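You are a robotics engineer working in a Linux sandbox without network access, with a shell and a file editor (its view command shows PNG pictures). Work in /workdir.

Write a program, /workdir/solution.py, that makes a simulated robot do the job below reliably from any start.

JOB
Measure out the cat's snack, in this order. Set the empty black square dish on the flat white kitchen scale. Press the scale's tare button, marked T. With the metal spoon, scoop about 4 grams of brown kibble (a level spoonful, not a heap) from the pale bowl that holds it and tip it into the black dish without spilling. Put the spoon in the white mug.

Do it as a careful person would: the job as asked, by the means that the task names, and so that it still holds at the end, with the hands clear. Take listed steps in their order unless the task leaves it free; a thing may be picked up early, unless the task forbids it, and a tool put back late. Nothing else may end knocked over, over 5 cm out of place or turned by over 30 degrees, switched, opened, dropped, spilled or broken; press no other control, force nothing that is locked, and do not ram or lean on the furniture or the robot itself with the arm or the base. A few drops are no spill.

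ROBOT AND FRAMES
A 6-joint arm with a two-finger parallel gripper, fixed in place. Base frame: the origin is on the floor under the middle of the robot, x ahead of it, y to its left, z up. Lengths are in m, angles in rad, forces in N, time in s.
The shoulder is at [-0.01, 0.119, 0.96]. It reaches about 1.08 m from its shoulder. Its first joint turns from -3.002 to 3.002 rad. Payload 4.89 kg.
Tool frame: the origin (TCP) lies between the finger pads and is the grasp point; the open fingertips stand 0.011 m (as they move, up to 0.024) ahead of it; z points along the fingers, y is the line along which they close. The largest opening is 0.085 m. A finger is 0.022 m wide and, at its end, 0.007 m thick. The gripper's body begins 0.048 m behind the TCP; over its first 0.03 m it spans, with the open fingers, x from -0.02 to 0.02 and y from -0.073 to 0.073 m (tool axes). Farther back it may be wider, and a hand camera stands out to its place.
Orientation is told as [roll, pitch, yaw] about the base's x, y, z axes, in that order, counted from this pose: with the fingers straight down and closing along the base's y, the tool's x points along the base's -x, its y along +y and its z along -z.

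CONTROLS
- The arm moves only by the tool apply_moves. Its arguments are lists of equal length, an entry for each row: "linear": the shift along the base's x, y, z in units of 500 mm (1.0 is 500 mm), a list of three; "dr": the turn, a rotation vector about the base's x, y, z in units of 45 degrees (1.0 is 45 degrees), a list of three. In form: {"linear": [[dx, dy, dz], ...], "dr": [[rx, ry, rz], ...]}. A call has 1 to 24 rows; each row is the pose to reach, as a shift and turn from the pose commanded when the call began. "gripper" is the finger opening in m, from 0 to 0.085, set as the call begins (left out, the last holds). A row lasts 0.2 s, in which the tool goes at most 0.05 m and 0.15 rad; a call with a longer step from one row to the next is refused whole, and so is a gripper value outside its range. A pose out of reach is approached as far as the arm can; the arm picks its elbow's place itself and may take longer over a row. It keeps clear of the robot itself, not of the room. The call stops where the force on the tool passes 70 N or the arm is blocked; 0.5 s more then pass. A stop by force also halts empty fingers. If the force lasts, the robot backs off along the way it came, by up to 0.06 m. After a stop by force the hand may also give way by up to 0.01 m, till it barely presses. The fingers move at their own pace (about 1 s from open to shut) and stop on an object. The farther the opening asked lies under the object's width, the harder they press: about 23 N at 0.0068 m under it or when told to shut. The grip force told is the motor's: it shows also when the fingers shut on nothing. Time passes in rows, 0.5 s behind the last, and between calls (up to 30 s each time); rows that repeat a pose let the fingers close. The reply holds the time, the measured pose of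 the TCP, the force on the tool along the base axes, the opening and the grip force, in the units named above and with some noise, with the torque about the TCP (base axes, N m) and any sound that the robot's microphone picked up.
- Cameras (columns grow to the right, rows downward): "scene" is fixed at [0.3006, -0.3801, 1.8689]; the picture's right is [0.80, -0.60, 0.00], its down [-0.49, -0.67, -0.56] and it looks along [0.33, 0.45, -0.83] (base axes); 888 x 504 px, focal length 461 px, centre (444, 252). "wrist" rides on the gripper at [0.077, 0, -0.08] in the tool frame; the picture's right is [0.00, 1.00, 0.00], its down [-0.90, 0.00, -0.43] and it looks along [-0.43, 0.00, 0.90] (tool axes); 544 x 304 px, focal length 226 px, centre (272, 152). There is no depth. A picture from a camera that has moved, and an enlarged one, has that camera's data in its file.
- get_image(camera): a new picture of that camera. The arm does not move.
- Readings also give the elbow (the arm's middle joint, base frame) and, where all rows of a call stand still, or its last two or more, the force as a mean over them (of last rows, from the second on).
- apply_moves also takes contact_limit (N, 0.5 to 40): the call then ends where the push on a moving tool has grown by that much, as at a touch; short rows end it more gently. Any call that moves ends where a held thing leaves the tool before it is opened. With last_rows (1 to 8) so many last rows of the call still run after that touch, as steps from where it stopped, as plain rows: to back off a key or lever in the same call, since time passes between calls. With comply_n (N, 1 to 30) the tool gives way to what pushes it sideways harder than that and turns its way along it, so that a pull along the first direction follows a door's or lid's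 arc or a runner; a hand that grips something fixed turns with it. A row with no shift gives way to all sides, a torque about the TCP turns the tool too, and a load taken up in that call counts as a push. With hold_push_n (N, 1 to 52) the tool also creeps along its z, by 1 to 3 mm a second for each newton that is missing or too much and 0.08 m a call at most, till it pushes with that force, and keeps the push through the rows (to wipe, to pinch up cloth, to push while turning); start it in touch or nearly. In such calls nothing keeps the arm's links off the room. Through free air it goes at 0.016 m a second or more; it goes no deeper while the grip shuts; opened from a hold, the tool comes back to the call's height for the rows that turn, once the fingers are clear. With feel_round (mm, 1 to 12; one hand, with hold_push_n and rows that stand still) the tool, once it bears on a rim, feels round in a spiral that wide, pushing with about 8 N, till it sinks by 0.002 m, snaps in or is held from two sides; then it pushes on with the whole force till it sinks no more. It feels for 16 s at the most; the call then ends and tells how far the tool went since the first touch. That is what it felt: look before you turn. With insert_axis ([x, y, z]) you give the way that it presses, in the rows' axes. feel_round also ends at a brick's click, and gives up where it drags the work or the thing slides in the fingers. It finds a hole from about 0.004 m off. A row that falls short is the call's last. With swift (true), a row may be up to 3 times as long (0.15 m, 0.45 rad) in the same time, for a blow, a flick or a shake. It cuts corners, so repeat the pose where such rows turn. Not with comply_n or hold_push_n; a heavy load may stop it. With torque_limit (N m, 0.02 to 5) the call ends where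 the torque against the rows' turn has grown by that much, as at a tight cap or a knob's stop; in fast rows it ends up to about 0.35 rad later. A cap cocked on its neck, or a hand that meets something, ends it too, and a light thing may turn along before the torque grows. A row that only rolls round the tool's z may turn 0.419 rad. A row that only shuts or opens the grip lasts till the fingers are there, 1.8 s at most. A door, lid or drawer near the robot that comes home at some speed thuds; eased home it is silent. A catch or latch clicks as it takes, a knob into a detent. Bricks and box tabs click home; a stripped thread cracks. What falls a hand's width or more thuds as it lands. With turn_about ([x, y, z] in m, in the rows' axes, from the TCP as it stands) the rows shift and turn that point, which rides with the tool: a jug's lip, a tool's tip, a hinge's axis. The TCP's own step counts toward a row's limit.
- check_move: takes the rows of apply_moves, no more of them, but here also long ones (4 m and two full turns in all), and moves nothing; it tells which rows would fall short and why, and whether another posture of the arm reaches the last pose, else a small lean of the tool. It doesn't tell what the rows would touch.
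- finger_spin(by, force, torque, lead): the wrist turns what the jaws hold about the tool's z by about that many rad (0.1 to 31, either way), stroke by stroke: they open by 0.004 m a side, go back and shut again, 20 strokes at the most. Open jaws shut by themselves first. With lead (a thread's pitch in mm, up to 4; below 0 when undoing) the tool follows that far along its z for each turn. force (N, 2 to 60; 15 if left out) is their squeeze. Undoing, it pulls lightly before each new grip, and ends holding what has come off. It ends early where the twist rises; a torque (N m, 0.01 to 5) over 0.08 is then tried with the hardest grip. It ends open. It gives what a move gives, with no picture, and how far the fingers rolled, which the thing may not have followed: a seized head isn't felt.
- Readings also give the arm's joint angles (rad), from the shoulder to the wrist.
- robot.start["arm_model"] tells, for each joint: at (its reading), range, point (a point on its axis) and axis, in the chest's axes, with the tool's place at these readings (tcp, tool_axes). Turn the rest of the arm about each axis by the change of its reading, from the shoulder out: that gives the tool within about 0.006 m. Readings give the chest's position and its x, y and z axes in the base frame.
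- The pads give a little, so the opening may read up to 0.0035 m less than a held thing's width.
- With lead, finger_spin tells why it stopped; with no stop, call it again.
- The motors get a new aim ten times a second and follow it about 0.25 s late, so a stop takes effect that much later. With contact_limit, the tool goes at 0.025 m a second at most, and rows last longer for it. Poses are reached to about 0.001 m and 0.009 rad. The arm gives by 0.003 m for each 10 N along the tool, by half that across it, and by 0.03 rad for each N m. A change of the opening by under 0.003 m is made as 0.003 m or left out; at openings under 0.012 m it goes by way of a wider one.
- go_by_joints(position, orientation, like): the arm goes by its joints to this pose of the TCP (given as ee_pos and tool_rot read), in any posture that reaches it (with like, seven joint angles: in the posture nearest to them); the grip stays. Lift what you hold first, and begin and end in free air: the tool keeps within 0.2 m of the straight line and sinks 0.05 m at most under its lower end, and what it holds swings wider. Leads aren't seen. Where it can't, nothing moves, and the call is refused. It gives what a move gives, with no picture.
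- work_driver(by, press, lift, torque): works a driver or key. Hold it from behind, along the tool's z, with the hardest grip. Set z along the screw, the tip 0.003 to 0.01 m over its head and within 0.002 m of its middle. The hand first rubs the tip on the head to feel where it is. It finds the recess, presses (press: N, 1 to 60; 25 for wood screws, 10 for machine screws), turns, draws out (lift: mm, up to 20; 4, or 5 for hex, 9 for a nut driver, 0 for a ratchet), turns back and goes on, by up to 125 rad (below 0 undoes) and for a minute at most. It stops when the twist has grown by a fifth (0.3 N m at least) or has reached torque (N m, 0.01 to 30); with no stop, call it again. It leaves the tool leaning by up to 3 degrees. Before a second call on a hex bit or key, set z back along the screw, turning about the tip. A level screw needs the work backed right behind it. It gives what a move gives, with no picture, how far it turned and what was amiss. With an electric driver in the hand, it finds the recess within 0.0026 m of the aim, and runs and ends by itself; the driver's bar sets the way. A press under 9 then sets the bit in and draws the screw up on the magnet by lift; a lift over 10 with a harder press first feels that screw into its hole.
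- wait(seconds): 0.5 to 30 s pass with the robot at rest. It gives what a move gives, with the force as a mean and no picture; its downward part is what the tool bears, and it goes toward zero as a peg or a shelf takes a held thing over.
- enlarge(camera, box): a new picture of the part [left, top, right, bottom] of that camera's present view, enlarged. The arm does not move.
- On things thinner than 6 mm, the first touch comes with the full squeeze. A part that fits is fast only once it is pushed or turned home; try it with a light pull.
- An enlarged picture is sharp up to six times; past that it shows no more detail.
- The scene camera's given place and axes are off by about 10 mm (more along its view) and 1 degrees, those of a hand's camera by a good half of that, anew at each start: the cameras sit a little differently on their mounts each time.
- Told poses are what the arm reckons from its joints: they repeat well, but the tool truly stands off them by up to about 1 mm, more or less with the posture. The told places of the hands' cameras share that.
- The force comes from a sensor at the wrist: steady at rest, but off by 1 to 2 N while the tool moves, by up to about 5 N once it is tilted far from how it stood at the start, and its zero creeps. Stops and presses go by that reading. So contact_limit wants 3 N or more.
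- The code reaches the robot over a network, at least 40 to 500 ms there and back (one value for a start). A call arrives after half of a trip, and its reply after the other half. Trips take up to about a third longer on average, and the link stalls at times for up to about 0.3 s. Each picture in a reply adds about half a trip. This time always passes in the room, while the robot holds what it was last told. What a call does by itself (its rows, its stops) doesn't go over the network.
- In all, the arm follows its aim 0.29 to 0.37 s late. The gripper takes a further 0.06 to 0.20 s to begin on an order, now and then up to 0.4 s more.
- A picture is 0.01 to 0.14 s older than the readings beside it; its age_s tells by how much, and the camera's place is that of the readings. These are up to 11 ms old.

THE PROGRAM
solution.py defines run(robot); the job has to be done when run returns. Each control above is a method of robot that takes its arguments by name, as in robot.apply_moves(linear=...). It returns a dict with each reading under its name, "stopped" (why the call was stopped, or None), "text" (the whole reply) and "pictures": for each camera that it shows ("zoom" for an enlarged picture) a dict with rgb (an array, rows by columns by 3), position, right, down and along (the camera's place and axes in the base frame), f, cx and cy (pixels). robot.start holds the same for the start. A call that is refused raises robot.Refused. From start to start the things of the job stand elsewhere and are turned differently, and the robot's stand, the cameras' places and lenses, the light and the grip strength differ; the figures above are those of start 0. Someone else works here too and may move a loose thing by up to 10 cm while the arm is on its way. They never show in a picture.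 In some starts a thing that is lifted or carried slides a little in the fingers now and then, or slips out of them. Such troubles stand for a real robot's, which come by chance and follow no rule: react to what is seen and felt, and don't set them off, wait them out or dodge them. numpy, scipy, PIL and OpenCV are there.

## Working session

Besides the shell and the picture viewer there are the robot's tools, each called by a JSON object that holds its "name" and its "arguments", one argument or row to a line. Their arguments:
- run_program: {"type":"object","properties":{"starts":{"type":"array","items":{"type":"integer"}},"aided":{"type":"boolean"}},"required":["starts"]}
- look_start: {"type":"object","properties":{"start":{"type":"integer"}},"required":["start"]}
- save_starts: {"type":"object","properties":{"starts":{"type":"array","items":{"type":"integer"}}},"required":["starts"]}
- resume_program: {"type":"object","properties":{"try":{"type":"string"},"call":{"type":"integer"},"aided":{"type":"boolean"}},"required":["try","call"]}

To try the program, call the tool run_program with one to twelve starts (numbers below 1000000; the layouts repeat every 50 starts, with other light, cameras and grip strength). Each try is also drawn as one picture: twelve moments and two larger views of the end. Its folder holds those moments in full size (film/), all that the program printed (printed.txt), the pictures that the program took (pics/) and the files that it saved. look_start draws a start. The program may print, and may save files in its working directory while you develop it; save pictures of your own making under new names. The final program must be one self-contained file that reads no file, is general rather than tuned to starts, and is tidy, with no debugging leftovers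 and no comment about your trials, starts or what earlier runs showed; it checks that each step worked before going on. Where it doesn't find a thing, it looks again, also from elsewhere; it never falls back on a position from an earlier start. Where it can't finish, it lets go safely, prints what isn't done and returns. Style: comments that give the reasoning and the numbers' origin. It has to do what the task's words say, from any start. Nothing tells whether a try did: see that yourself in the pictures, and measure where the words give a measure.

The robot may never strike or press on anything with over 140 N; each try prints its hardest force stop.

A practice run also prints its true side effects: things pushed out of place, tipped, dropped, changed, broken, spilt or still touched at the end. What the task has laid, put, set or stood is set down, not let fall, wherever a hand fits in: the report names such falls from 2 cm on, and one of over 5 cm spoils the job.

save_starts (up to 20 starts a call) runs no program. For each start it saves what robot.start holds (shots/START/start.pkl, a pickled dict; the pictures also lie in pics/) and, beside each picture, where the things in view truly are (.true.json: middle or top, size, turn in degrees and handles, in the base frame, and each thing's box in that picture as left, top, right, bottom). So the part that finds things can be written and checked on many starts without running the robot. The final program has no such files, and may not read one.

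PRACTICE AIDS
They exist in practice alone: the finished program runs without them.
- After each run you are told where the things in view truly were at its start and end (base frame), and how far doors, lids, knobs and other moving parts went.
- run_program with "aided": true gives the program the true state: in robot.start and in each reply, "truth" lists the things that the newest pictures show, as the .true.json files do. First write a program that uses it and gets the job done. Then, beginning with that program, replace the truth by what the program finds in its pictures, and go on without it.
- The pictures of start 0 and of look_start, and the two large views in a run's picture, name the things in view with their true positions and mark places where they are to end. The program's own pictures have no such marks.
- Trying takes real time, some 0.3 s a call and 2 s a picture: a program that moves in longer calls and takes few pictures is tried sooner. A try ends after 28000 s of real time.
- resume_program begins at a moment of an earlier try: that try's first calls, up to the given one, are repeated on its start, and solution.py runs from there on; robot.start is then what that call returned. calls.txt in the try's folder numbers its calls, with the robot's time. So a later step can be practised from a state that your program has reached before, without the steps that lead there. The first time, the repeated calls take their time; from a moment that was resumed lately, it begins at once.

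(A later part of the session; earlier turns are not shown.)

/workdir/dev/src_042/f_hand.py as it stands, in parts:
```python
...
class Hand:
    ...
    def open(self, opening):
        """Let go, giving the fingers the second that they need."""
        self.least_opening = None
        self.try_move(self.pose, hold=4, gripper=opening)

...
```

```bash
cd /workdir && cut -c1-125 runs/043_start41/trace.txt | sed -n '20,200p' | grep -v "^ *[0-9.]*   opening" | head -70; python - <<'E'
import glob
from PIL import Image, ImageDraw
runs=sorted(glob.glob('runs/043_*'))
W=Image.new('RGB',(400*3,224*4))
for i,r in enumerate(runs):
    f=sorted(glob.glob(r+'/pics/*_wrist.png'))[-1]
    im=Image.open(f).convert('RGB').point(lambda v:int(255*(v/255)**0.7)).resize((400,224)); ImageDraw.Draw(im).text((4,4),r[5:],fill=(255,0,0))
    W.paste(im,((i%3)*400,(i//3)*224))
W.save('view/a.png')
E
```

```text
 105.3 spot spoon 0.15 -> (0.7082 0.3971 0.9103 h66.6 s1.00)
 118.5 confirm spoon -> (0.7080 0.3975 0.9103 h66.6 s1.00)
 123.1    stop: stopped in row 7: touchs [0.7144 0.4123 0.9337] [-0.2  0.1  0.4]
 126.0 shut_on 0.005 0.015 -> True
 126.0 seat err 0.4 slide [-0.4 -0.   0. ] open 0.0089 True 
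 131.8    stop: stopped in row 7: the held thing left the tool; the commanded pose is now the measured one [0.668  0.4117 0.9
 135.6 free_hand -> None
 141.1 spot dish 0.15 -> (0.7185 -0.2600 0.9283 h-0.2 s1.00)
 145.6 spot bowl 0.15 -> (0.6479 0.0942 0.9103 h-0.0 s1.00)
 149.9 spot mug 0.15 -> (0.8749 0.3404 0.9103 h0.0 s0.77)
 160.1 propped None None
 160.1 take_spoon_off_bowl -> False
 165.7 spot spoon 0.15 -> (0.6630 0.3958 0.9103 h67.8 s0.99)
 178.2 confirm spoon -> (0.6625 0.3959 0.9103 h67.8 s0.99)
 182.8    stop: stopped in row 7: touchs [0.6684 0.4104 0.9339] [0.4 0.3 0.9]
 185.0 shut_on 0.005 0.015 -> True
 185.0 seat err 0.6 slide [0.4 0.1 0. ] open 0.0089 True 
 204.1    stop: stopped in row 9: touchs [0.6479 0.2017 0.9645] [0.2 0.9 1.1]
 211.2 shut_on 0.005 0.015 -> True
 211.2 seat err 1.1 slide [ 2.6 -0.   0. ] open 0.0092 True 
 214.1 regrip -> None
 215.7 bowl in place (0.6481 0.0942 0.9103 h-0.0 s0.98)
 215.7 seat err 1.1 slide [2.5 0.  0. ] open 0.0092 True 
 219.9    stop: stopped in row 8: touchs [0.6478 0.146  1.0146] [ 0.5 -0.3 -0.5]
 229.8    stop: stopped in row 20: touch [0.6485 0.2645 0.9366] [0.5 0.6 1.3]
 233.6 free_hand -> None
 238.4 spot dish 0.15 -> (0.7183 -0.2601 0.9283 h0.2 s1.00)
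 243.0 spot bowl 0.15 -> (0.6480 0.0938 0.9103 h-0.0 s1.00)
 247.5 spot mug 0.15 -> (0.8746 0.3405 0.9103 h0.0 s0.78)
 257.4 propped None None
 257.4 take_spoon_off_bowl -> False
 262.6 spot spoon 0.15 -> (0.6483 0.2675 0.9103 h269.7 s1.00)
 274.8 confirm spoon -> (0.6478 0.2673 0.9103 h269.7 s1.00)
 279.4    stop: stopped in row 6: touchs [0.6474 0.2519 0.9339] [0.5 0.  0.5]
 281.7 shut_on 0.005 0.015 -> True
 281.7 seat err 0.7 slide [0.4 0.1 0. ] open 0.0089 True 
 292.7    stop: stopped in row 9: touchs [0.6479 0.2009 0.9646] [-0.1  0.4  0.8]
 299.7 shut_on 0.005 0.015 -> True
 299.7 seat err 1.1 slide [2.4 0.4 0. ] open 0.0092 True 
 302.2 regrip -> None
 303.8 bowl in place (0.6480 0.0940 0.9103 h0.0 s0.98)
 303.8 seat err 1.1 slide [ 2.3  0.3 -0. ] open 0.0092 True 
 318.2 scoop 0.01 -> 8
 324.5 spot dish 0.13 -> (0.7185 -0.2603 0.9283 h-0.0 s1.00)
 332.8 read_display -> 3
 337.6 bowl in place (0.6480 0.0940 0.9103 h0.0 s0.97)
 337.6 seat err 1.1 slide [-0.6  0.  -2.6] open 0.0089 True 
 351.9 scoop 0.031 -> 2
 358.1 spot dish 0.13 -> (0.7191 -0.2601 0.9283 h-0.0 s1.00)
 366.3 read_display -> 4
 371.0 bowl in place (0.6482 0.0943 0.9103 h-0.0 s0.97)
 371.0 seat err 1.1 slide [-5.5  0.  -4.4] open 0.0084 False 
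 377.0    stop: stopped in row 10: touch [0.6479 0.0804 0.9681] [0.  0.6 0. ]
 384.1 shut_on 0.005 0.015 -> True
 384.1 seat err 0.4 slide [-0.1 -0.2  0. ] open 0.0111 True 
 386.6 regrip -> None
 388.9 bowl in place (0.6482 0.0945 0.9103 h-0.0 s0.99)
 388.9 seat err 0.4 slide [-1.7 -0.1  0.4] open 0.0111 True 
 395.5 seat err 0.4 slide [-0.1 -0.1  0.3] open 0.0111 True 
 399.4 spot mug 0.02 -> (0.8733 0.3391 0.9103 h-0.0 s0.49)
 415.2 handle shows True
 415.2 put_spoon_in_mug -> None
 423.3 spot dish 0.15 -> (0.7184 -0.2604 0.9283 h0.1 s1.00)
 427.2 scale_stands -> True
 427.2 read_display -> 4
```

View /workdir/view/a.png

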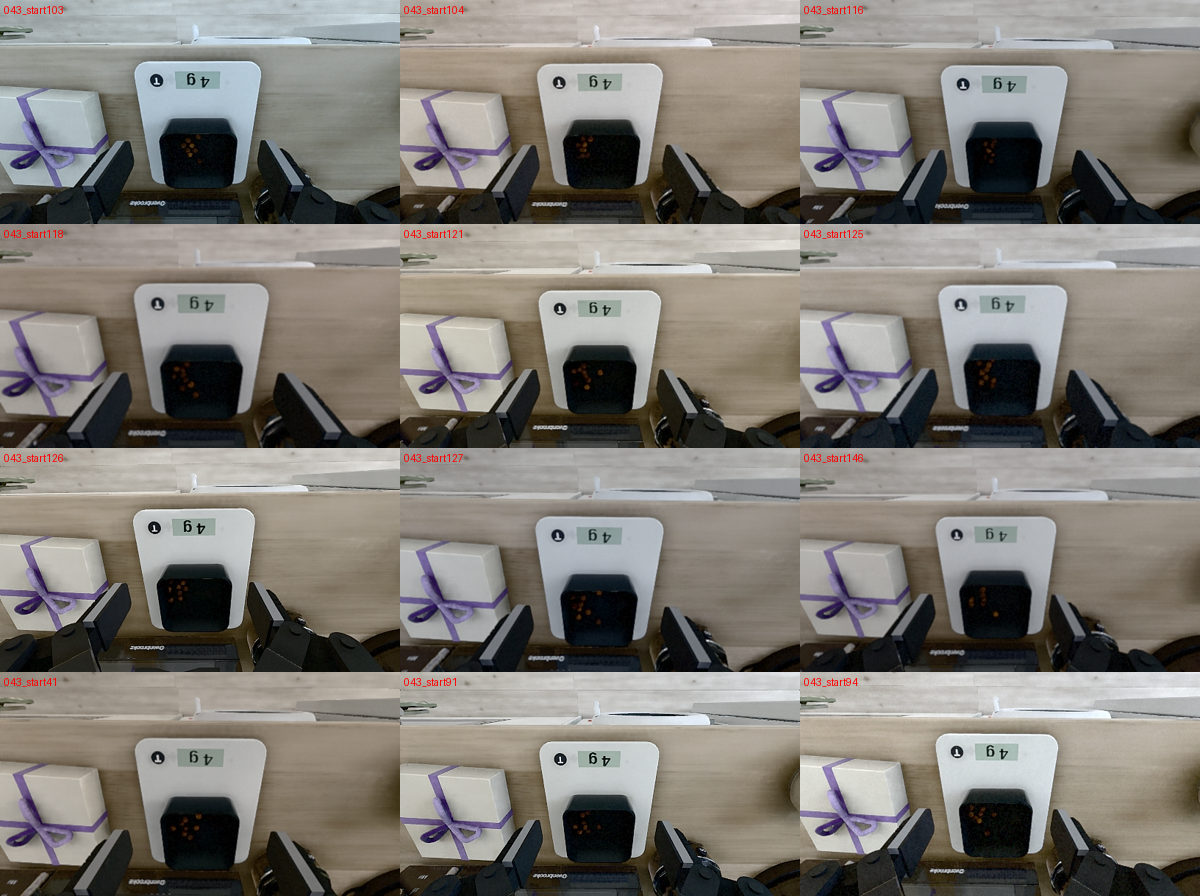

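```bash
cd /workdir && ls && ls runs | tail -8 && grep -h "spot mug 0.02" runs/0[34]*/trace.txt | head -100
```

```text
build.sh
dev
pics
runs
shots
solution.py
src
start0
view
043_start121
043_start125
043_start126
043_start127
043_start146
043_start41
043_start91
043_start94
 411.5 spot mug 0.02 -> (0.7745 0.3394 0.9113 h0.0 s0.69)
 358.6 spot mug 0.02 -> (0.7740 0.2905 0.9108 h-0.0 s0.64)
1146.0 spot mug 0.02 -> (0.8235 0.2892 0.9104 h0.0 s0.56)
 249.3 spot mug 0.02 -> (0.8239 0.3404 0.9107 h0.0 s0.62)
 195.2 spot mug 0.02 -> (0.7741 0.2883 0.9097 h-0.0 s0.57)
 267.9 spot mug 0.02 -> (0.8230 0.2892 0.9106 h-0.0 s0.64)
 302.9 spot mug 0.02 -> (0.7739 0.2399 0.9106 h-0.0 s0.66)
 255.2 spot mug 0.02 -> (0.8250 0.3398 0.9105 h-0.0 s0.73)
 307.6 spot mug 0.02 -> (0.8237 0.3397 0.9100 h-0.0 s0.57)
 195.9 spot mug 0.02 -> (0.8250 0.2896 0.9110 h0.0 s0.67)
 242.0 spot mug 0.02 -> (0.8741 0.3393 0.9109 h-0.0 s0.57)
 231.7 spot mug 0.02 -> (0.8245 0.2894 0.9107 h-0.0 s0.60)
 352.3 spot mug 0.02 -> (0.7740 0.2906 0.9104 h-0.0 s0.54)
 187.1 spot mug 0.02 -> (0.7738 0.3402 0.9105 h-0.0 s0.62)
 214.1 spot mug 0.02 -> (0.7743 0.2891 0.9118 h0.0 s0.55)
 379.3 spot mug 0.02 -> (0.8254 0.2888 0.9112 h-0.0 s0.71)
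 521.6 spot mug 0.02 -> (0.8258 0.2864 0.9106 h-0.0 s0.59)
 197.4 spot mug 0.02 -> (0.8261 0.2867 0.9102 h-0.0 s0.61)
 195.3 spot mug 0.02 -> (0.8260 0.2891 0.9107 h-0.0 s0.59)
 251.9 spot mug 0.02 -> (0.8229 0.2915 0.9103 h-0.0 s0.58)
 185.6 spot mug 0.02 -> (0.8251 0.2906 0.9112 h0.0 s0.70)
 280.3 spot mug 0.02 -> (0.8245 0.2899 0.9101 h0.0 s0.65)
 271.2 spot mug 0.02 -> (0.8223 0.2922 0.9108 h-0.0 s0.53)
 175.2 spot mug 0.02 -> (0.8237 0.3403 0.9104 h-0.0 s0.67)
 272.4 spot mug 0.02 -> (0.7740 0.2367 0.9107 h-0.0 s0.68)
 253.1 spot mug 0.02 -> (0.7746 0.2395 0.9099 h-0.0 s0.68)
 211.5 spot mug 0.02 -> (0.7758 0.2893 0.9102 h-0.0 s0.63)
 276.7 spot mug 0.02 -> (0.8236 0.2913 0.9114 h0.0 s0.71)
 283.4 spot mug 0.02 -> (0.7756 0.2895 0.9107 h0.0 s0.67)
 275.9 spot mug 0.02 -> (0.8254 0.3380 0.9105 h0.0 s0.63)
 201.0 spot mug 0.02 -> (0.7732 0.2878 0.9107 h0.0 s0.72)
 207.0 spot mug 0.02 -> (0.7744 0.2368 0.9107 h-0.0 s0.52)
 301.9 spot mug 0.02 -> (0.7735 0.2381 0.9108 h-0.0 s0.56)
 186.6 spot mug 0.02 -> (0.8234 0.2889 0.9107 h0.0 s0.59)
 235.2 spot mug 0.02 -> (0.8242 0.2887 0.9106 h0.0 s0.54)
 207.7 spot mug 0.02 -> (0.7736 0.2399 0.9101 h-0.0 s0.58)
 278.2 spot mug 0.02 -> (0.8226 0.2916 0.9110 h-0.0 s0.66)
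 329.6 spot mug 0.02 -> (0.8240 0.2897 0.9105 h0.0 s0.65)
 195.7 spot mug 0.02 -> (0.8259 0.3384 0.9105 h0.0 s0.61)
 178.9 spot mug 0.02 -> (0.7747 0.2865 0.9101 h-0.0 s0.56)
 194.5 spot mug 0.02 -> (0.7750 0.3390 0.9105 h0.0 s0.58)
 187.0 spot mug 0.02 -> (0.7740 0.2898 0.9109 h-0.0 s0.62)
 185.8 spot mug 0.02 -> (0.8247 0.2877 0.9103 h-0.0 s0.55)
 192.8 spot mug 0.02 -> (0.8224 0.2919 0.9105 h-0.0 s0.62)
 399.4 spot mug 0.02 -> (0.8733 0.3391 0.9103 h-0.0 s0.49)
 215.3 spot mug 0.02 -> (0.8746 0.3386 0.9103 h-0.0 s0.63)
 189.1 spot mug 0.02 -> (0.8253 0.2874 0.9096 h-0.0 s0.67)
```

```bash
cd /workdir && cat build.sh && wc -l src/*.py && cat src/g_job.py
```

```text
#!/bin/sh
cd /workdir
cat src/a_head.py src/b_view.py src/c_scale.py src/d_things.py src/f_hand.py src/g_job.py > solution.py
for f in "$@"; do cat dev/$f.py >> solution.py; done
python -m py_compile solution.py && rm -rf __pycache__ && wc -l solution.py
   78 src/a_head.py
  281 src/b_view.py
  134 src/c_scale.py
  174 src/d_things.py
  241 src/f_hand.py
  649 src/g_job.py
 1557 total


# ---------------------------------------------------------------------------------------
# Finding things and getting to them

# Tall appliances line the back of the worktop, from 0.16 behind the scale's display. The
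# hand travels in a lane in front of them, and looks from no farther in than its own
# width allows.
LANE, LANE_LIMIT = 0.055, 0.09

# Calibration views of the display: heading, dip, pixel and distance.
CALIBRATION = [(180, 0, (272, 90), 0.19), (180, 0, (420, 110), 0.27), (255, 25, (330, 130), 0.22),
               (255, -20, (272, 125), 0.20), (180, 20, (140, 70), 0.24), (105, 25, (220, 60), 0.20),
               (105, -20, (272, 140), 0.21)]


class Kitchen:
    """The hand at the worktop, with what it has seen there."""

    def __init__(self, robot):
        self.hand = Hand(robot)
        self.worktop = USUAL_WORKTOP
        self.scale = None
        self.front = None           # the display's x when first seen; the lane counts from it
        self.last_seen = {}         # for each thing, the places to look first

    def above(self, at, height):
        return np.array([at[0], at[1], self.worktop + height])

    def on_scale(self, offset):
        return self.scale.at + turned(self.scale.heading) @ offset

    def place_of(self, thing):
        return self.last_seen[thing.name][0]

    def note(self, thing, at):
        self.last_seen[thing.name].insert(0, at)
        del self.last_seen[thing.name][3:]

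    def travel(self, pose, **options):
        """A free move. A long one goes up, along the lane, and straight down at its end."""
        here, legs = self.hand.pose, []
        if flat_distance(here.at, pose.at) > 0.05 or abs(here.heading - pose.heading) > 0.3:
            z = max(here.at[2], pose.at[2])
            start, end = (shifted(p, (z - p.at[2]) * UP) for p in (here, pose))
            lane = [shifted(p, np.array([min(self.front + LANE - p.at[0], 0.0), 0.0, 0.0]))
                    for p in (start, end)]
            legs = [start, *lane, end]
        self.hand.move(*legs, pose, **options)

    def get_bearings(self):
        """Square up to the worktop, look along it, and calibrate the camera on the scale."""
        # Of the room's axes, the worktop lies along the one toward what the fixed camera watches.
        scene = View(self.hand.robot.start["pictures"]["scene"], np.zeros(6))
        watched = scene.on_plane(scene.centre, self.worktop)
        self.hand.turn_frame(room_heading([scene], np.arctan2(watched[1], watched[0])))
        survey = []
        # The first three stations take in the worktop within reach; the others look again
        # from higher up and from farther to the sides.
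        for x, y, height in ((0.54, 0.35, 0.29), (0.54, 0.05, 0.29), (0.54, -0.28, 0.29),
                             (0.5, -0.5, 0.33), (0.58, -0.25, 0.35), (0.48, -0.1, 0.33),
                             (0.5, 0.55, 0.33)):
            if self.scale is not None and len(survey) >= 3:
                break
            self.hand.move(Pose(self.above((x, y), height), np.pi, 5 * DEG), gripper=WIDE_OPEN)
            view, centre = self.hand.look(), (x + 0.1, y)
            survey.append((view.picture, centre))
            # The hand will go close to this find, so it only counts if its digits can be read.
            found = self.scale or find_scale(view, self.above(centre, SCALE_HEIGHT), 0.25)
            if found is not self.scale and self.read_display(found) is not None:
                self.scale = found
        if self.scale is None:
            raise Trouble("the scale was not found")
        self.calibrate()
        # The fixed camera's axes are a degree off; the calibrated one takes that out.
        error = room_heading([View(picture, self.hand.mount) for picture, _ in survey], 0.0)
        self.hand.turn_frame(error)
        self.scale = self.scale._replace(at=turned(-error) @ self.scale.at,
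                                         heading=self.scale.heading - error)
        self.front, self.worktop = self.scale.at[0], self.scale.at[2] - SCALE_HEIGHT
        for thing in (DISH, BOWL, SPOON, MUG):
            sightings = [spot(thing, View(told_from(picture, error), self.hand.mount),
                              self.above(centre, 0.0), 0.24) for picture, centre in survey]
            # White things on the scale's spot are the scale itself.
            self.last_seen[thing.name] = [
                found.at for found in sorted(filter(None, sightings), key=lambda f: -f.score)
                if thing is DISH or self.lift_at(found.at) == 0]

    def calibrate(self):
        for _ in range(3):
            sightings = []
            for heading, dip, pixel, distance in CALIBRATION:
                self.hand.move(self.hand.pose_to_see(self.scale.at, pixel, distance,
                                                     heading * DEG, dip * DEG))
                view = self.hand.look()
                found = find_scale(view, self.scale.at, 0.14)
                if found is not None:
                    sightings.append((view, found))
            if len(sightings) >= 5:
                mount, scale = refined_mount(sightings)
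                # A good fit bears out 0.88 of the outline (the digits take the rest); far
                # less means that the scale moved meanwhile.
                if scale.score > 0.7:
                    self.hand.mount, self.scale = mount, scale
                    return
            if sightings:
                self.scale = sightings[-1][1]
        raise Trouble("the camera could not be calibrated on the scale")

    def lift_at(self, at):
        """How high the scale holds a dish here: fully, with one edge, or not at all."""
        local = (at - self.on_scale(BODY_AT)) @ turned(self.scale.heading)
        outside = (np.abs(local[:2]) - BODY_HALF).max()
        return SCALE_HEIGHT if outside < 0 else 0.012 if outside < DISH_HALF - 0.003 else 0.0

    def spot(self, thing, view, guess, half):
        """The thing near the guess, standing on the worktop or, if it is the dish, the scale."""
        for lift in (SCALE_HEIGHT, 0.0, 0.012) if thing is DISH else (0.0,):
            found = spot(thing, view, self.above(guess, lift), half)
            if found is not None and (thing is not DISH or self.lift_at(found.at) == lift):
                return found
        return None

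    def look_at(self, at):
        """A picture of this point from the lane, with the hand empty and wide open."""
        # From 0.034 behind it, the point shows well clear of the fingers. If the lane does
        # not allow that, the hand goes higher and dips, which turns the view to the back.
        x = min(at[0] + 0.034, self.front + LANE_LIMIT)
        short = at[0] + 0.034 - x
        stand = self.above((x, at[1]), 0.16 + min(short, 0.1))
        dip = min(np.arctan2(short, stand[2] + 0.08 - at[2]), 27 * DEG)
        self.travel(Pose(stand, np.pi, dip), gripper=WIDE_OPEN)
        return self.hand.look()

    def locate(self, thing):
        """Find a thing from close by: where it was last seen, else all along the worktop."""
        sweep = [np.array([self.front + depth, self.scale.at[1] + along, 0.0])
                 for depth, alongs in ((0.06, (0.0, 0.23, 0.46, 0.69)), (0.22, (0.65, 0.4)))
                 for along in alongs]
        for guess in self.last_seen[thing.name] + sweep:
            # Off the middle of the picture a find is less sure, so it gets a second look.
            for half in (0.15, 0.04, 0.04):
                view = self.look_at(self.above(guess, thing.outline.rings[0, 0, 2]))
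                found = self.spot(thing, view, guess, half)
                if found is None:
                    break
                if flat_distance(found.at, guess) < 0.02:
                    self.note(thing, found.at)
                    return found
                guess = found.at
        raise Trouble(f"the {thing.name} was not found")

    def confirm(self, thing, found):
        """From the last pose before the grasp: the thing's place, if it is still there."""
        again = thing.outline.fit(self.hand.look(), found.at, found.heading, (0.004, 0.003, 0.002))
        if again.score < 0.62 or flat_distance(again.at, found.at) > 0.006:
            raise Setback(f"the {thing.name} is not where it was")
        return found._replace(at=again.at)

    def scale_stands(self, view):
        """Whether the display is still in its place; if not, note where it is now."""
        found = DISPLAY.fit(view, self.scale.at, self.scale.heading, (0.004, 0.003, 0.002))
        if found.score > 0.35 and flat_distance(found.at, self.scale.at) < 0.003:
            return True
        self.scale = find_scale(view, self.scale.at, 0.15) or self.scale
        return False

    def read_display(self, scale):
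        """The grams shown, read from where the hand stands; None if they cannot be read."""
        corners = np.array([(x, y, 0.0) for x in (-0.025, 0.025) for y in (-0.042, 0.042)])
        view = self.hand.look_closely(scale.at + corners @ turned(scale.heading).T)
        return read_grams(view, DISPLAY.fit(view, scale.at, scale.heading, (0.003, 0.002)))

    def weigh(self):
        """Go to the scale with the hand empty and read it, from a few sides if need be."""
        for aside in (0.0, 0.03, -0.03):
            self.scale_stands(self.look_at(self.scale.at + (-0.02, aside, 0.0)))
            grams = self.read_display(self.scale)
            if grams is not None:
                return grams
        raise Trouble("the scale's display could not be read")


# ---------------------------------------------------------------------------------------
# The job

TARGET_GRAMS = 4

# The spoon works along the worktop, toward the robot's right: the hand then leans over
# the lane, and not toward the appliances or the robot's own body.
STROKE = 270 * DEG
# Of the tip: the fingers hang 0.023 lower, and the dish on the scale stands 0.062 high.
CARRY_HEIGHT = 0.1
# A load slides off forward at a pitch of 12 degrees, and backward at 20.
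CARRY_PITCH = -4 * DEG

# A way to rest the spoon on the bowl with room under its handle: the tip's reach past the
# bowl's middle, the tip's height, the pitch, and how far it settles back when let go.
Rest = namedtuple("Rest", "reach height pitch settles")
# The handle lies on the near rim, and the cup's deepest part on the far one.
ACROSS = Rest(BOWL_RADIUS + CUP_HALF[0] - 0.003, BOWL_HEIGHT + CUP_HEIGHT, 0.0, 0.0)
# The near rim bears the cup 0.036 behind the tip, and the handle's end lies on the worktop.
LEANING = Rest(-0.0315, 0.061, -17.3 * DEG, 0.003)
# The tip's reach for a spoon that lies clear of the bowl.
BEFORE_BOWL = -BOWL_RADIUS - 0.02

# Into the mug the hand leans toward the robot and a little left, away from the kettle.
MUG_HEADING, MUG_PITCH = 155 * DEG, 76 * DEG

STEPS = ("setting the dish on the scale", "taring the scale", "measuring out 4 g of kibble",
         "putting the spoon in the mug")


def least_pitch(reach, height):
    """The flattest the spoon can lie with its tip there and its handle clear of the rim."""
    pitches = np.arange(0, 80, 0.25) * DEG
    over_rim = (height + (reach + BOWL_RADIUS - 0.004) * np.tan(pitches)
                - CUP_HEIGHT / np.cos(pitches) - BOWL_HEIGHT)
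    return pitches[np.argmax(over_rim > 0.003)]


def clear_of_bowl(pose, bowl):
    """Whether the half-open fingertips keep 3 mm off the kibble, the bowl and the worktop."""
    tips = np.array([(x, y, FINGER_REACH) for x in (-0.011, 0, 0.011) for y in (-0.02, 0, 0.02)])
    points = pose.at + tips @ tool_axes(pose.heading, pose.dip).T - bowl
    solid = np.interp(np.hypot(points[:, 0], points[:, 1]),
                      (0.04, 0.054, BOWL_RADIUS + 0.006, BOWL_RADIUS + 0.008),
                      (0.015, BOWL_HEIGHT, BOWL_HEIGHT, 0.0))
    return np.all(points[:, 2] > solid + 0.003)


class Job(Kitchen):
    def __init__(self, robot):
        super().__init__(robot)
        self.done = set()
        self.spoon = None           # its seat, while it is held
        self.load = 0               # pieces on the spoon
        self.grams = 0              # the display's last reading since the tare
        self.served = 0             # pieces tipped into the dish

    def work(self):
        self.get_bearings()
        # Each round takes up the job where it stands; the last one only checks the result.
        for setbacks in range(16):
            try:
                self.place_dish()
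                if STEPS[1] not in self.done:
                    self.tare()
                if STEPS[3] in self.done:
                    return self.check_snack()
                self.grams = self.weigh() if self.served else 0
                self.locate(BOWL)
                self.locate(MUG)
                if not (setbacks and self.take_spoon_off_bowl()):
                    self.take_spoon_off_worktop()
                self.measure_out()
                self.put_spoon_in_mug()
            except Setback as setback:
                print(f"Looking again: {setback}.")
                self.free_hand()
        raise Trouble("too many setbacks")

    def free_hand(self):
        """Put down what is held, the spoon beside the bowl, and lift the hand clear."""
        # A further setback in one of these steps still leaves the others to be done.
        with suppress(Setback):
            if self.hand.holds and self.load:
                self.tip_back(self.hover(BOWL))
        with suppress(Setback):
            if self.hand.holds and self.spoon is not None and self.spoon.grip != EDGE_GRIP:
                # This is the height at which the spoon comes off the bowl after a new grip.
                height = ACROSS.height + 0.025
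                self.travel(self.spoon_pose(self.place_of(BOWL), BEFORE_BOWL, height, 0.0))
        with suppress(Setback):
            if self.hand.holds:
                self.hand.touches(shifted(self.hand.pose, -0.08 * UP), step=0.003)
        if self.spoon is not None:
            self.note(SPOON, self.hand.at)
        self.spoon, self.load = None, 0
        self.hand.open(0.026)
        self.hand.rise(max(self.worktop + 0.14 - self.hand.at[2], 0.02))

    # The dish

    def place_dish(self):
        """See that the dish stands in the middle of the pan, and put it there if not."""
        self.done.discard(STEPS[0])
        for _ in range(3):
            dish = self.locate(DISH)
            if flat_distance(dish.at, self.on_scale(PAN_AT)) < 0.012:
                self.done.add(STEPS[0])
                return
            bowl = self.locate(BOWL)
            if not self.served:
< truncated lines 307-381 >
... spoon up as they shut.
        heading = self.hand.nearest_heading(found.heading)

        def over(spoon, height):
            pinch = spoon.at + (SPOON_LENGTH / 2 - EDGE_GRIP.length) * level(spoon.heading)
            tip = pinch + EDGE_GRIP.length * level(heading) + (CUP_HEIGHT + height) * UP
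            return seat.pose(tip, heading, 0.0)

        self.travel(over(found, 0.11))
        if self.hand.touches(over(found, 0.025), limit=6, step=0.005):
            raise Setback("something stands in the way of the spoon")
        found = self.confirm(SPOON, found)
        # The handle is only 3 mm thick, so the fingertips have to rest on the worktop.
        self.hand.move(over(found, 0.007), step=0.01)
        touched = self.hand.touches(over(found, -0.006))
        if not touched or self.hand.at[2] > over(found, 0.0025).at[2]:
            raise Setback("the fingers did not reach the worktop beside the spoon")
        self.shut_on_spoon(seat, lift=0.012)
        # Upside down, the cup's rim lies on the worktop and reads some 7 mm too low.
        if (seat.height_error or 0.0) < -0.003:
            raise Trouble("the spoon lies upside down")
        self.deepen_grip(self.place_of(BOWL))

    def deepen_grip(self, bowl):
        """Trade the frail first grip for a full one, with the spoon leaning on the bowl.

        Until then it stays just over the worktop, so that a slip cannot turn it over. It
        is turned where its end, 0.105 from the fingers, swings clear of the bowl.
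        """
        start = self.spoon_pose(bowl, BEFORE_BOWL, CUP_HEIGHT + 0.012, 0.0)
        y = max(self.hand.aim[1], bowl[1] + BOWL_RADIUS + 0.12)
        self.hand.move(shifted(self.hand.pose, np.array([0.0, y - self.hand.aim[1], 0.0])))
        self.travel(start._replace(at=np.array([self.front + LANE, y, start.at[2]])))
        self.hand.move(start,
                       self.spoon_pose(bowl, BEFORE_BOWL, LEANING.height + 0.01, LEANING.pitch))
        self.regrip(bowl, LEANING, FULL_GRIP)

    def take_spoon_off_bowl(self):
        """Take up a spoon that has slipped out onto the bowl; False if none lies there."""
        bowl = self.place_of(BOWL)
        centre = bowl - 0.05 * level(STROKE)
        views = [self.look_at(centre + (x, y, BOWL_HEIGHT))
                 for x, y in ((0.0, 0.0), (-0.06, 0.04), (0.02, -0.05))]
        found = spot_propped_spoon(views, centre)
        if found is None:
            return False
        heading = self.hand.nearest_heading(found.heading)
        tip = found.at + spoon_axes(found.heading, found.pitch) @ (SPOON_LENGTH / 2, 0, CUP_HEIGHT)
        # Take the handle as near to the usual place as the bowl leaves room for the fingers.
        for length in np.arange(FULL_GRIP.length, SPOON_LENGTH - 0.012, 0.008):
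            seat = HeldSpoon(self.hand, FULL_GRIP._replace(length=length))
            pose = seat.pose(tip, heading, found.pitch)
            if clear_of_bowl(pose, bowl):
                break
        else:
            raise Trouble("the spoon lies where the fingers cannot get at it")
        self.travel(shifted(pose, 0.05 * UP), gripper=0.026)
        if self.hand.touches(pose, limit=4, step=0.004):
            raise Setback("a finger met the spoon or the bowl")
        self.shut_on_spoon(seat, lift=0.025)
        self.hand.move(*(seat.pose(self.above(tip, CARRY_HEIGHT), heading, pitch)
                         for pitch in (found.pitch, 0.0)), step=0.015)
        if length > LONG_GRIP.length:
            raise Setback("the spoon is held too far back to be laid across the bowl")
        return True

    def shut_on_spoon(self, seat, lift):
        if not self.hand.shut_on(0.005, 0.015):          # the handle is 7 to 14 mm wide
            raise Setback("the fingers missed the spoon")
        self.spoon = seat
        seat.measure()
        self.hand.rise(lift, step=0.008)

    def spoon_pose(self, vessel, reach, height, pitch, aside=0.0, heading=STROKE):
        """The tip `reach` past a vessel's middle, `height` over the worktop."""
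        tip = self.above(vessel, height) + turned(heading) @ (reach, aside, 0.0)
        return self.spoon.pose(tip, heading, pitch)

    def spoon_path(self, vessel, *points, **options):
        """Take the tip through these (reach, height, pitch) points."""
        self.hand.move(*(self.spoon_pose(vessel, *point) for point in points), **options)

    def hover(self, thing):
        """Bring the spoon over the bowl or dish, and find that again past it."""
        step, pitch = (0.02, CARRY_PITCH) if self.load else (0.035, 0.0)
        # If it has been moved, it may be under the hand or past the picture's edge.
        for ahead, higher in ((0.0, 0.0), (-0.06, 0.05), (0.0, 0.0), (0.06, 0.05), (0.0, 0.0)):
            guess = self.place_of(thing)
            self.travel(self.spoon_pose(guess, 0.02 + ahead, CARRY_HEIGHT + higher, pitch),
                        step=step)
            view = self.spoon.hide_in(self.hand.look(), OVERHANG if self.load else 0.002)
            found = bowl_in_place(view, guess) if thing is BOWL else None
            found = found or self.spot(thing, view, guess, 0.13)
            if found is not None:
                self.note(thing, found.at)
                if not higher and flat_distance(found.at, guess) < 0.012:
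                    return found.at
        raise Setback(f"the {thing.name} is not where it was")

    def hover_in_grip(self, grip):
        """Hover over the bowl with the spoon sitting well in this grip."""
        for _ in range(4):
            bowl = self.hover(BOWL)
            if not self.spoon.measure():
                break               # it has swung too far to be laid across the bowl
            if self.spoon.firm and self.spoon.grip == grip:
                return bowl
            self.regrip(bowl, ACROSS, grip)
        raise Setback("the spoon does not stay put in the fingers")

    def regrip(self, bowl, rest, grip):
        """Rest the spoon on the bowl in this way, let go, and take it in this grip."""
        # The way there clears the rim by more than the cup may have sagged.
        over, down = (self.spoon_pose(bowl, rest.reach, rest.height + margin, rest.pitch)
                      for margin in (0.012, -0.015))
        self.hand.move(over, step=0.025)
        if not self.hand.touches(down):
            self.hand.move(over, step=0.02)
            raise Setback("the spoon did not come to rest on the bowl")
        tip = self.above(self.spoon.in_room(CUP_HEIGHT * UP), rest.height)
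        tip -= rest.settles * spoon_axes(STROKE, rest.pitch)[:, 0]
        self.spoon, seat = None, HeldSpoon(self.hand, grip)
        self.hand.open(0.026)
        if self.hand.touches(seat.pose(tip, STROKE, rest.pitch), limit=8, step=0.005):
            raise Setback("a finger met the spoon on the bowl")
        self.shut_on_spoon(seat, lift=0.025)

    def scoop(self, bowl, start):
        """Push the pieces ahead of `start` to the bowl's wall, lift them, and count them.

        The kibble lies one piece deep and only rolls ahead of the spoon in the open, so
        the tip follows the bowl's floor (7 mm up) and wall at about 3 mm, while the spoon
        flattens as fast as the rim behind it allows. Much faster, it flings pieces.
        """
        floor, steep = 0.0105, 55 * DEG
        # Tilting shifts the force reading by up to 5 N; more means a touch above the kibble.
        way_in = (self.spoon_pose(bowl, start, 0.065, 30 * DEG),
                  self.spoon_pose(bowl, start - 0.002, 0.022, steep))
        if not self.hand.try_move(*way_in, step=0.008, contact_limit=8):
            self.hand.rise(0.05, step=0.02)
            raise Setback("the spoon has swung down in the fingers")
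        self.load = 1               # some, until they are counted
        self.spoon_path(bowl, (start, floor, steep), step=0.004)
        along = [(reach, floor, steep + (least_pitch(reach, floor) - steep) * share ** 1.5)
                 for share in (0.25, 0.5, 0.75, 1.0) for reach in [start + (0.04 - start) * share]]
        upward = [(reach, height, least_pitch(reach, height)) for reach, height in
                  ((0.0455, 0.0135), (0.0505, 0.0165), (0.0545, 0.024), (0.056, 0.034))]
        # Pieces that are still rolling would roll off on the way, so they get 2 s to settle.
        self.spoon_path(bowl, *along, *upward, (0.046, 0.048, 3 * DEG),
                        (0.038, 0.088, CARRY_PITCH), step=0.007, turn=0.08, hold=8)
        box = [(x, y, CUP_HEIGHT) for x in (-0.055, 0.02) for y in (-0.035, 0.035)]
        view = self.hand.look_closely(self.spoon.in_room(box))
        # From here the load shows against the bowl's wall; the kibble below must not count.
        view.hide([self.above(bowl, 0.011) + 0.05 * level(a * DEG) for a in range(0, 360, 15)])
        return count_pieces(self.spoon.own(view))

    def tip_back(self, bowl):
        """Return the load to the bowl, from so low that nothing bounces out."""
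        self.spoon_path(bowl, (0.033, 0.065, 0.0), (0.033, 0.042, 11 * DEG),
                        (0.026, 0.032, 30 * DEG), (0.02, 0.032, 48 * DEG), step=0.015, hold=3)
        self.load = 0
        self.spoon_path(bowl, (0.02, 0.07, 20 * DEG), step=0.015)

    def fill_spoon(self, wanted):
        """Scoop until the spoon holds about this many pieces; a wrong load goes back."""
        # The later the stroke starts, the fewer pieces it gathers, give or take two.
        start = 0.01 + 0.003 * (TARGET_GRAMS / PIECE_GRAMS - wanted)
        # At first only a load within a third of a gram will do. A short load can be topped
        # up and an excess cannot be taken back, so after many misses more may be lacking.
        for short, excess in [(0.7, 0.7)] * 7 + [(1.7, 1.7)] * 3 + [(9, 1.7)] * 3:
            bowl = self.hover_in_grip(FULL_GRIP)
            count = self.scoop(bowl, float(np.clip(start, -0.005, 0.038)))
            if count and -short < count - wanted < excess:
                self.load = count
                return True
            self.tip_back(bowl)
            start += 0.0015 * (count - wanted)
        return False

    def tip_into_dish(self):
        """Tip the load off as low as the dish's wall allows, and read the display."""
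        dish = self.hover(DISH)
        if flat_distance(dish, self.on_scale(PAN_AT)) > 0.02:
            raise Setback("the dish is no longer on the pan")
        self.served, self.load = self.served + self.load, 0
        # Handle and fingers pass the dish's rim by 8 mm, enough for a slide on the way.
        way_in = [self.spoon_pose(dish, reach, height, pitch * DEG) for reach, height, pitch in
                  ((0.008, 0.08, 6), (0.006, 0.067, 15), (0.004, 0.05, 32), (0.004, 0.048, 50))]
        if not self.hand.try_move(*way_in, step=0.008, turn=0.08, hold=2, contact_limit=5):
            self.hand.rise(0.015, step=0.005)
        self.spoon_path(dish, (0.006, 0.08, 35 * DEG), (0.02, CARRY_HEIGHT, 0.0, -0.03),
                        step=0.025, hold=3)
        grams = self.read_display(self.scale)
        if grams is None:
            raise Setback("the display cannot be read past the spoon")
        self.grams = grams

    def measure_out(self):
        """One spoonful should do; more is only added if the display says it is short."""
        for _ in range(4):
            if self.grams >= TARGET_GRAMS:
                break
            # The display rounds to whole grams; within that, go by the pieces counted.
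            there = np.clip(self.served, np.ceil((self.grams - 0.5) / PIECE_GRAMS),
                            np.floor((self.grams + 0.5) / PIECE_GRAMS))
            if not self.fill_spoon(TARGET_GRAMS / PIECE_GRAMS - there):
                break
            self.tip_into_dish()
        if abs(self.grams - TARGET_GRAMS) <= 1:
            self.done.add(STEPS[2])

    # The mug

    def bring_spoon_to_mug(self):
        """Stop before and beside the mug, where the camera sees its rim past the spoon."""
        guess = self.place_of(MUG)
        lane = self.above((self.front + LANE - 0.06, guess[1] + 0.08), 0.0)
        for _ in range(3):
            self.hover_in_grip(LONG_GRIP)
            self.travel(self.spoon_pose(lane, 0.0, CARRY_HEIGHT, 0.0, heading=MUG_HEADING),
                        step=0.035)
            if self.spoon.measure() and self.spoon.firm:
                break
        else:
            raise Setback("the spoon does not stay put in the fingers")
        # At this pitch the wrist leans away from the wall cabinet, which hangs over the mug.
        beside = self.spoon_pose(guess, 0.065, MUG_HEIGHT + 0.02, 66 * DEG, -0.065, MUG_HEADING)
        self.hand.move(self.spoon_pose(lane, 0.0, MUG_HEIGHT + 0.03, 25 * DEG, heading=MUG_HEADING),
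                       beside, step=0.03)
        found = self.spot(MUG, self.spoon.hide_in(self.hand.look(), 0.002), guess, 0.02)
        if found is None or flat_distance(found.at, guess) > 0.008:
            raise Setback("the mug is not where it was")
        return found.at

    def put_spoon_in_mug(self):
        """Stand the spoon on the mug's floor, its handle near the far rim, and let it lean."""
        mug = self.bring_spoon_to_mug()
        beside = self.hand.pose

        # With the tip 12 mm toward the robot, the handle passes the far rim by 15 mm.
        def entry(height):
            return self.spoon_pose(mug, 0.012, height, MUG_PITCH, heading=MUG_HEADING)

        over = entry(MUG_HEIGHT + 0.02)
        if not self.hand.touches(over, limit=8, step=0.005):
            self.hand.touches(entry(MUG_FLOOR + 0.003), limit=4, step=0.005)
        if self.hand.at[2] > entry(MUG_FLOOR + 0.012).at[2]:
            self.hand.rise(max(over.at[2] - self.hand.at[2], 0.0), step=0.02)
            self.hand.move(beside, step=0.02)
            raise Setback("the spoon met something on its way into the mug")
        self.spoon = None
        self.hand.open(0.02)
        self.hand.move(shifted(self.hand.pose, -0.06 * self.hand.aim_axes[:, 2]), step=0.01)
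        self.hand.move(beside, step=0.03)
        if not handle_shows(self.hand.look(), mug):
            raise Setback("the spoon does not show in the mug")
        self.done.add(STEPS[3])

    def check_snack(self):
        """A last reading, and the hand up and away from everything."""
        self.grams = self.weigh()
        if abs(self.grams - TARGET_GRAMS) > 1:
            self.done.discard(STEPS[2])
        self.hand.rise(0.1)


def run(robot):
    job = Job(robot)
    try:
        job.work()
    except (Trouble, robot.Refused) as trouble:
        print(f"Stopping: {trouble}.")
        try:
            job.free_hand()
        except (Trouble, robot.Refused):
            job.hand.open(0.026)
    missing = [step for step in STEPS if step not in job.done]
    if missing:
        print(f"Not done: {'; '.join(missing)}. The scale last showed {job.grams} g.")
    else:
        print(f"Done: the scale shows {job.grams} g, and the spoon is in the mug.")
```

```bash
cd /workdir && cat src/d_things.py
```

```text
# ---------------------------------------------------------------------------------------
# The loose things

DISH_HALF, DISH_HEIGHT = 0.050, 0.044
DISH_REACH = 0.064              # from its middle to a corner
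BOWL_RADIUS, BOWL_HEIGHT = 0.0653, 0.043
MUG_RADIUS, MUG_WALL, MUG_HEIGHT, MUG_FLOOR = 0.039, 0.0035, 0.096, 0.013

# The spoon's frame: origin under its tip as it lies, x from the handle to the tip.
SPOON_LENGTH, HANDLE_THICKNESS = 0.179, 0.003
CUP_HALF, CUP_HEIGHT = np.array([0.0275, 0.0175]), 0.008

PIECE_RADIUS = 0.0038
OVERHANG = 0.016                # how far a load can stand out past the cup's rim
PIECE_GRAMS = 0.47              # by the scale, so 8 or 9 pieces make 4 g


def cup_rim():
    """Points and normals of the cup's elliptic rim, but for the stretch at the handle."""
    angles = np.linspace(-155 * DEG, 155 * DEG, 44)
    circle = np.column_stack([np.cos(angles), np.sin(angles)])
    normals = circle / CUP_HALF
    return (circle - (1, 0)) * CUP_HALF, normals / np.linalg.norm(normals, axis=1)[:, None]


def spoon_outline():
    """About its middle: the cup's rim, the handle (7 mm wide, growing to 14) and its end."""
    points, normals = (list(part) for part in cup_rim())
    heights = [CUP_HEIGHT] * len(points)
    for share in np.linspace(0.05, 0.95, 28):
        x = -2 * CUP_HALF[0] - share * (SPOON_LENGTH - 2 * CUP_HALF[0])
        for side in (1, -1):
            points.append((x, side * 0.0035 * (1 + share)))
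            normals.append((0.0, side))
    for y in (-0.003, 0.0, 0.003):
        points.append((-SPOON_LENGTH, y))
        normals.append((-1.0, 0.0))
    heights += [HANDLE_THICKNESS] * (len(points) - len(heights))
    return Outline(np.array(points) + (SPOON_LENGTH / 2, 0.0), np.array(normals),
                   [(0.0, np.array(heights))], warmth, 0.07)


def mug_outline():
    """The mug's rim is a bright ring: its inner edge, and its outer edge facing in."""
    points, normals = rounded_box(MUG_RADIUS, MUG_RADIUS, MUG_RADIUS, 0.004)
    return Outline(np.vstack([points - MUG_WALL * normals, points]), np.vstack([normals, -normals]),
                   [(0.0, MUG_HEIGHT)], brightness, 0.08)


# Colour tests, each set about half way between the thing's own contrast and none.

def is_black(outline, view, found):
    return np.median(outline.contrast(view, found, 0.012)[0]) < -0.7


def holds_kibble(outline, view, found):
    floor = [outline.contrast(view, found, inset, drop=0.032)[1] for inset in (0.03, 0.04, 0.05)]
    return np.percentile(np.concatenate(floor), 85) > 0.35


def is_steel(outline, view, found):
    brighter, warmer = outline.contrast(view, found, 0.003)
    return np.median(warmer) < -0.12 and abs(np.median(brighter)) < 0.7


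def is_white(outline, view, found):
    rim = view.colours((found.at + outline.rings[0])[None])[0]
    return np.median(brightness(rim)) > np.median(brightness(view.rgb))


# `least_score` is low where part of the outline never shows: the dish's foot in its own
# shadow, the mug's rim in front of its own white wall.
Thing = namedtuple("Thing", "name outline headings least_score colour_test")

DISH = Thing("dish", Outline(*rounded_box(DISH_HALF, DISH_HALF, 0.018, 0.004),
                             [(0.0, DISH_HEIGHT), (0.002, 0.004)], brightness, 0.2),
             tuple(np.arange(0, 90, 6) * DEG), 0.55, is_black)
BOWL = Thing("bowl", Outline(*rounded_box(BOWL_RADIUS, BOWL_RADIUS, BOWL_RADIUS, 0.004),
                             [(0.0, BOWL_HEIGHT), (0.0053, 0.026), (0.009, 0.0155), (0.013, 0.01)],
                             lambda rgb: warmth(rgb) - brightness(rgb) / 8, 0.08, shiny=True),
             (0.0,), 0.55, holds_kibble)
SPOON = Thing("spoon", spoon_outline(), tuple(np.arange(0, 360, 4) * DEG), 0.7, is_steel)
MUG = Thing("mug", mug_outline(), (0.0,), 0.48, is_white)
CUP = Outline(*cup_rim(), [(0.0, CUP_HEIGHT)], warmth, 0.07, shiny=True)


def spot(thing, view, centre, half):
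    """The thing, if the picture shows it within `half` of the centre and near enough."""
    for found in thing.outline.search(view, centre, half, thing.headings):
        rim = found.at + thing.outline.rings[0, 0, 2] * UP
        # Past 2.3 mm to a pixel, any streak passes for an edge.
        if (found.score >= thing.least_score and view.pixel_size(rim) < 0.0023
                and thing.colour_test(thing.outline, view, found)):
            return found
    return None


def bowl_in_place(view, at):
    """The bowl, if it still stands there.

    A spoon held over it hides the kibble and up to half of the rim. That is too little
    for a search, but enough to check a known place.
    """
    found = BOWL.outline.fit(view, at, 0.0)
    return found if found.score > 0.45 and flat_distance(found.at, at) < 0.006 else None


def spot_propped_spoon(views, centre):
    """The spoon, if it lies near this point of the worktop with the bowl holding it up.

    It can lie level across the rim, with its cup in the bowl, or with its cup on the rim
    and its end on the worktop; the fit starts from each of these heights and pitches.
    """
    fits = [SPOON.outline.fit_in_space(views, found.at, found.heading, pitch * DEG)
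            for height, pitch in ((BOWL_HEIGHT, 0), (BOWL_HEIGHT, 24), (BOWL_HEIGHT / 2, -18))
            for found in SPOON.outline.search(views[0], centre + height * UP, 0.11,
                                              SPOON.headings, count=3)]
    best = max(fits, key=lambda fit: fit.score)
    return best if best.score > 0.6 and best.at[2] > centre[2] + 0.01 else None


def count_pieces(view):
    """The pieces of kibble on the held spoon, from a picture given in the spoon's frame.

    What is brown is covered with discs of a piece's size, those along its free edge
    first, so that pieces which lie on top of others count too.
    """
    radius = 10                 # of a piece, in the grid's cells
    grid = level_grid(np.array([-0.015, 0.0, 0.012]), 0.038, PIECE_RADIUS / radius)
    rgb, seen = view.colours(grid)
    in_cup, in_reach = (np.linalg.norm((grid[..., :2] + (CUP_HALF[0], 0)) / (CUP_HALF + margin),
                                       axis=-1) < 1 for margin in (-0.001, OVERHANG))
    seen |= in_cup
    warm = warmth(cv2.GaussianBlur(rgb, (0, 0), 0.8))
    # Wood in shadow is up to 0.6 warmer than the steel, the darkest pieces 1.0.
    load = seen & in_reach & (warm > np.percentile(warm[in_cup], 30) + 0.78)

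    def share(mask, inner, outer):
        distance = np.hypot(*np.mgrid[-13:14, -13:14]) / radius
        ring = ((distance >= inner) & (distance <= outer)).astype(np.float32)
        return cv2.filter2D(mask.astype(np.float32), -1, ring / ring.sum())

    bare = seen & ~load
    outside, free_edge = share(bare, 0.0, 0.9), share(bare, 1.05, 1.25)
    fits = (outside < 0.12) & (share(load, 0.0, 1.0) > 0.5)
    rows, columns = np.indices(load.shape)
    count = 0
    while True:
        # Slivers under 1 mm wide are the brown shade between pieces. One that lies under
        # another still shows a crescent of a seventh of its disc.
        load = ndimage.binary_opening(load, np.ones((3, 3)))
        gain = share(load, 0.0, 1.0)
        merit = np.where(fits & (gain > 0.14), gain + free_edge - 3 * outside, -np.inf)
        row, column = np.unravel_index(merit.argmax(), merit.shape)
        if merit[row, column] == -np.inf:
            return count
        apart = np.hypot(rows - row, columns - column) / radius
        load &= apart > 1.1
        fits &= apart > 0.7
        count += 1


def handle_shows(view, mug):
    """Whether a handle crosses the mouth of the mug that stands there.

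    The white wall shades smoothly, with a curvature of the brightness under 0.03 per
    square millimetre; along the edges of a handle it is over 0.1.
    """
    grid = level_grid(MUG_HEIGHT * UP, MUG_RADIUS, 0.001)
    curvature = ndimage.gaussian_laplace(brightness(view.colours(mug + grid)[0]), 1.5)
    inside = np.linalg.norm(grid[..., :2], axis=-1) < MUG_RADIUS - 0.009
    return np.percentile(np.abs(curvature[inside]), 97) > 0.055
```

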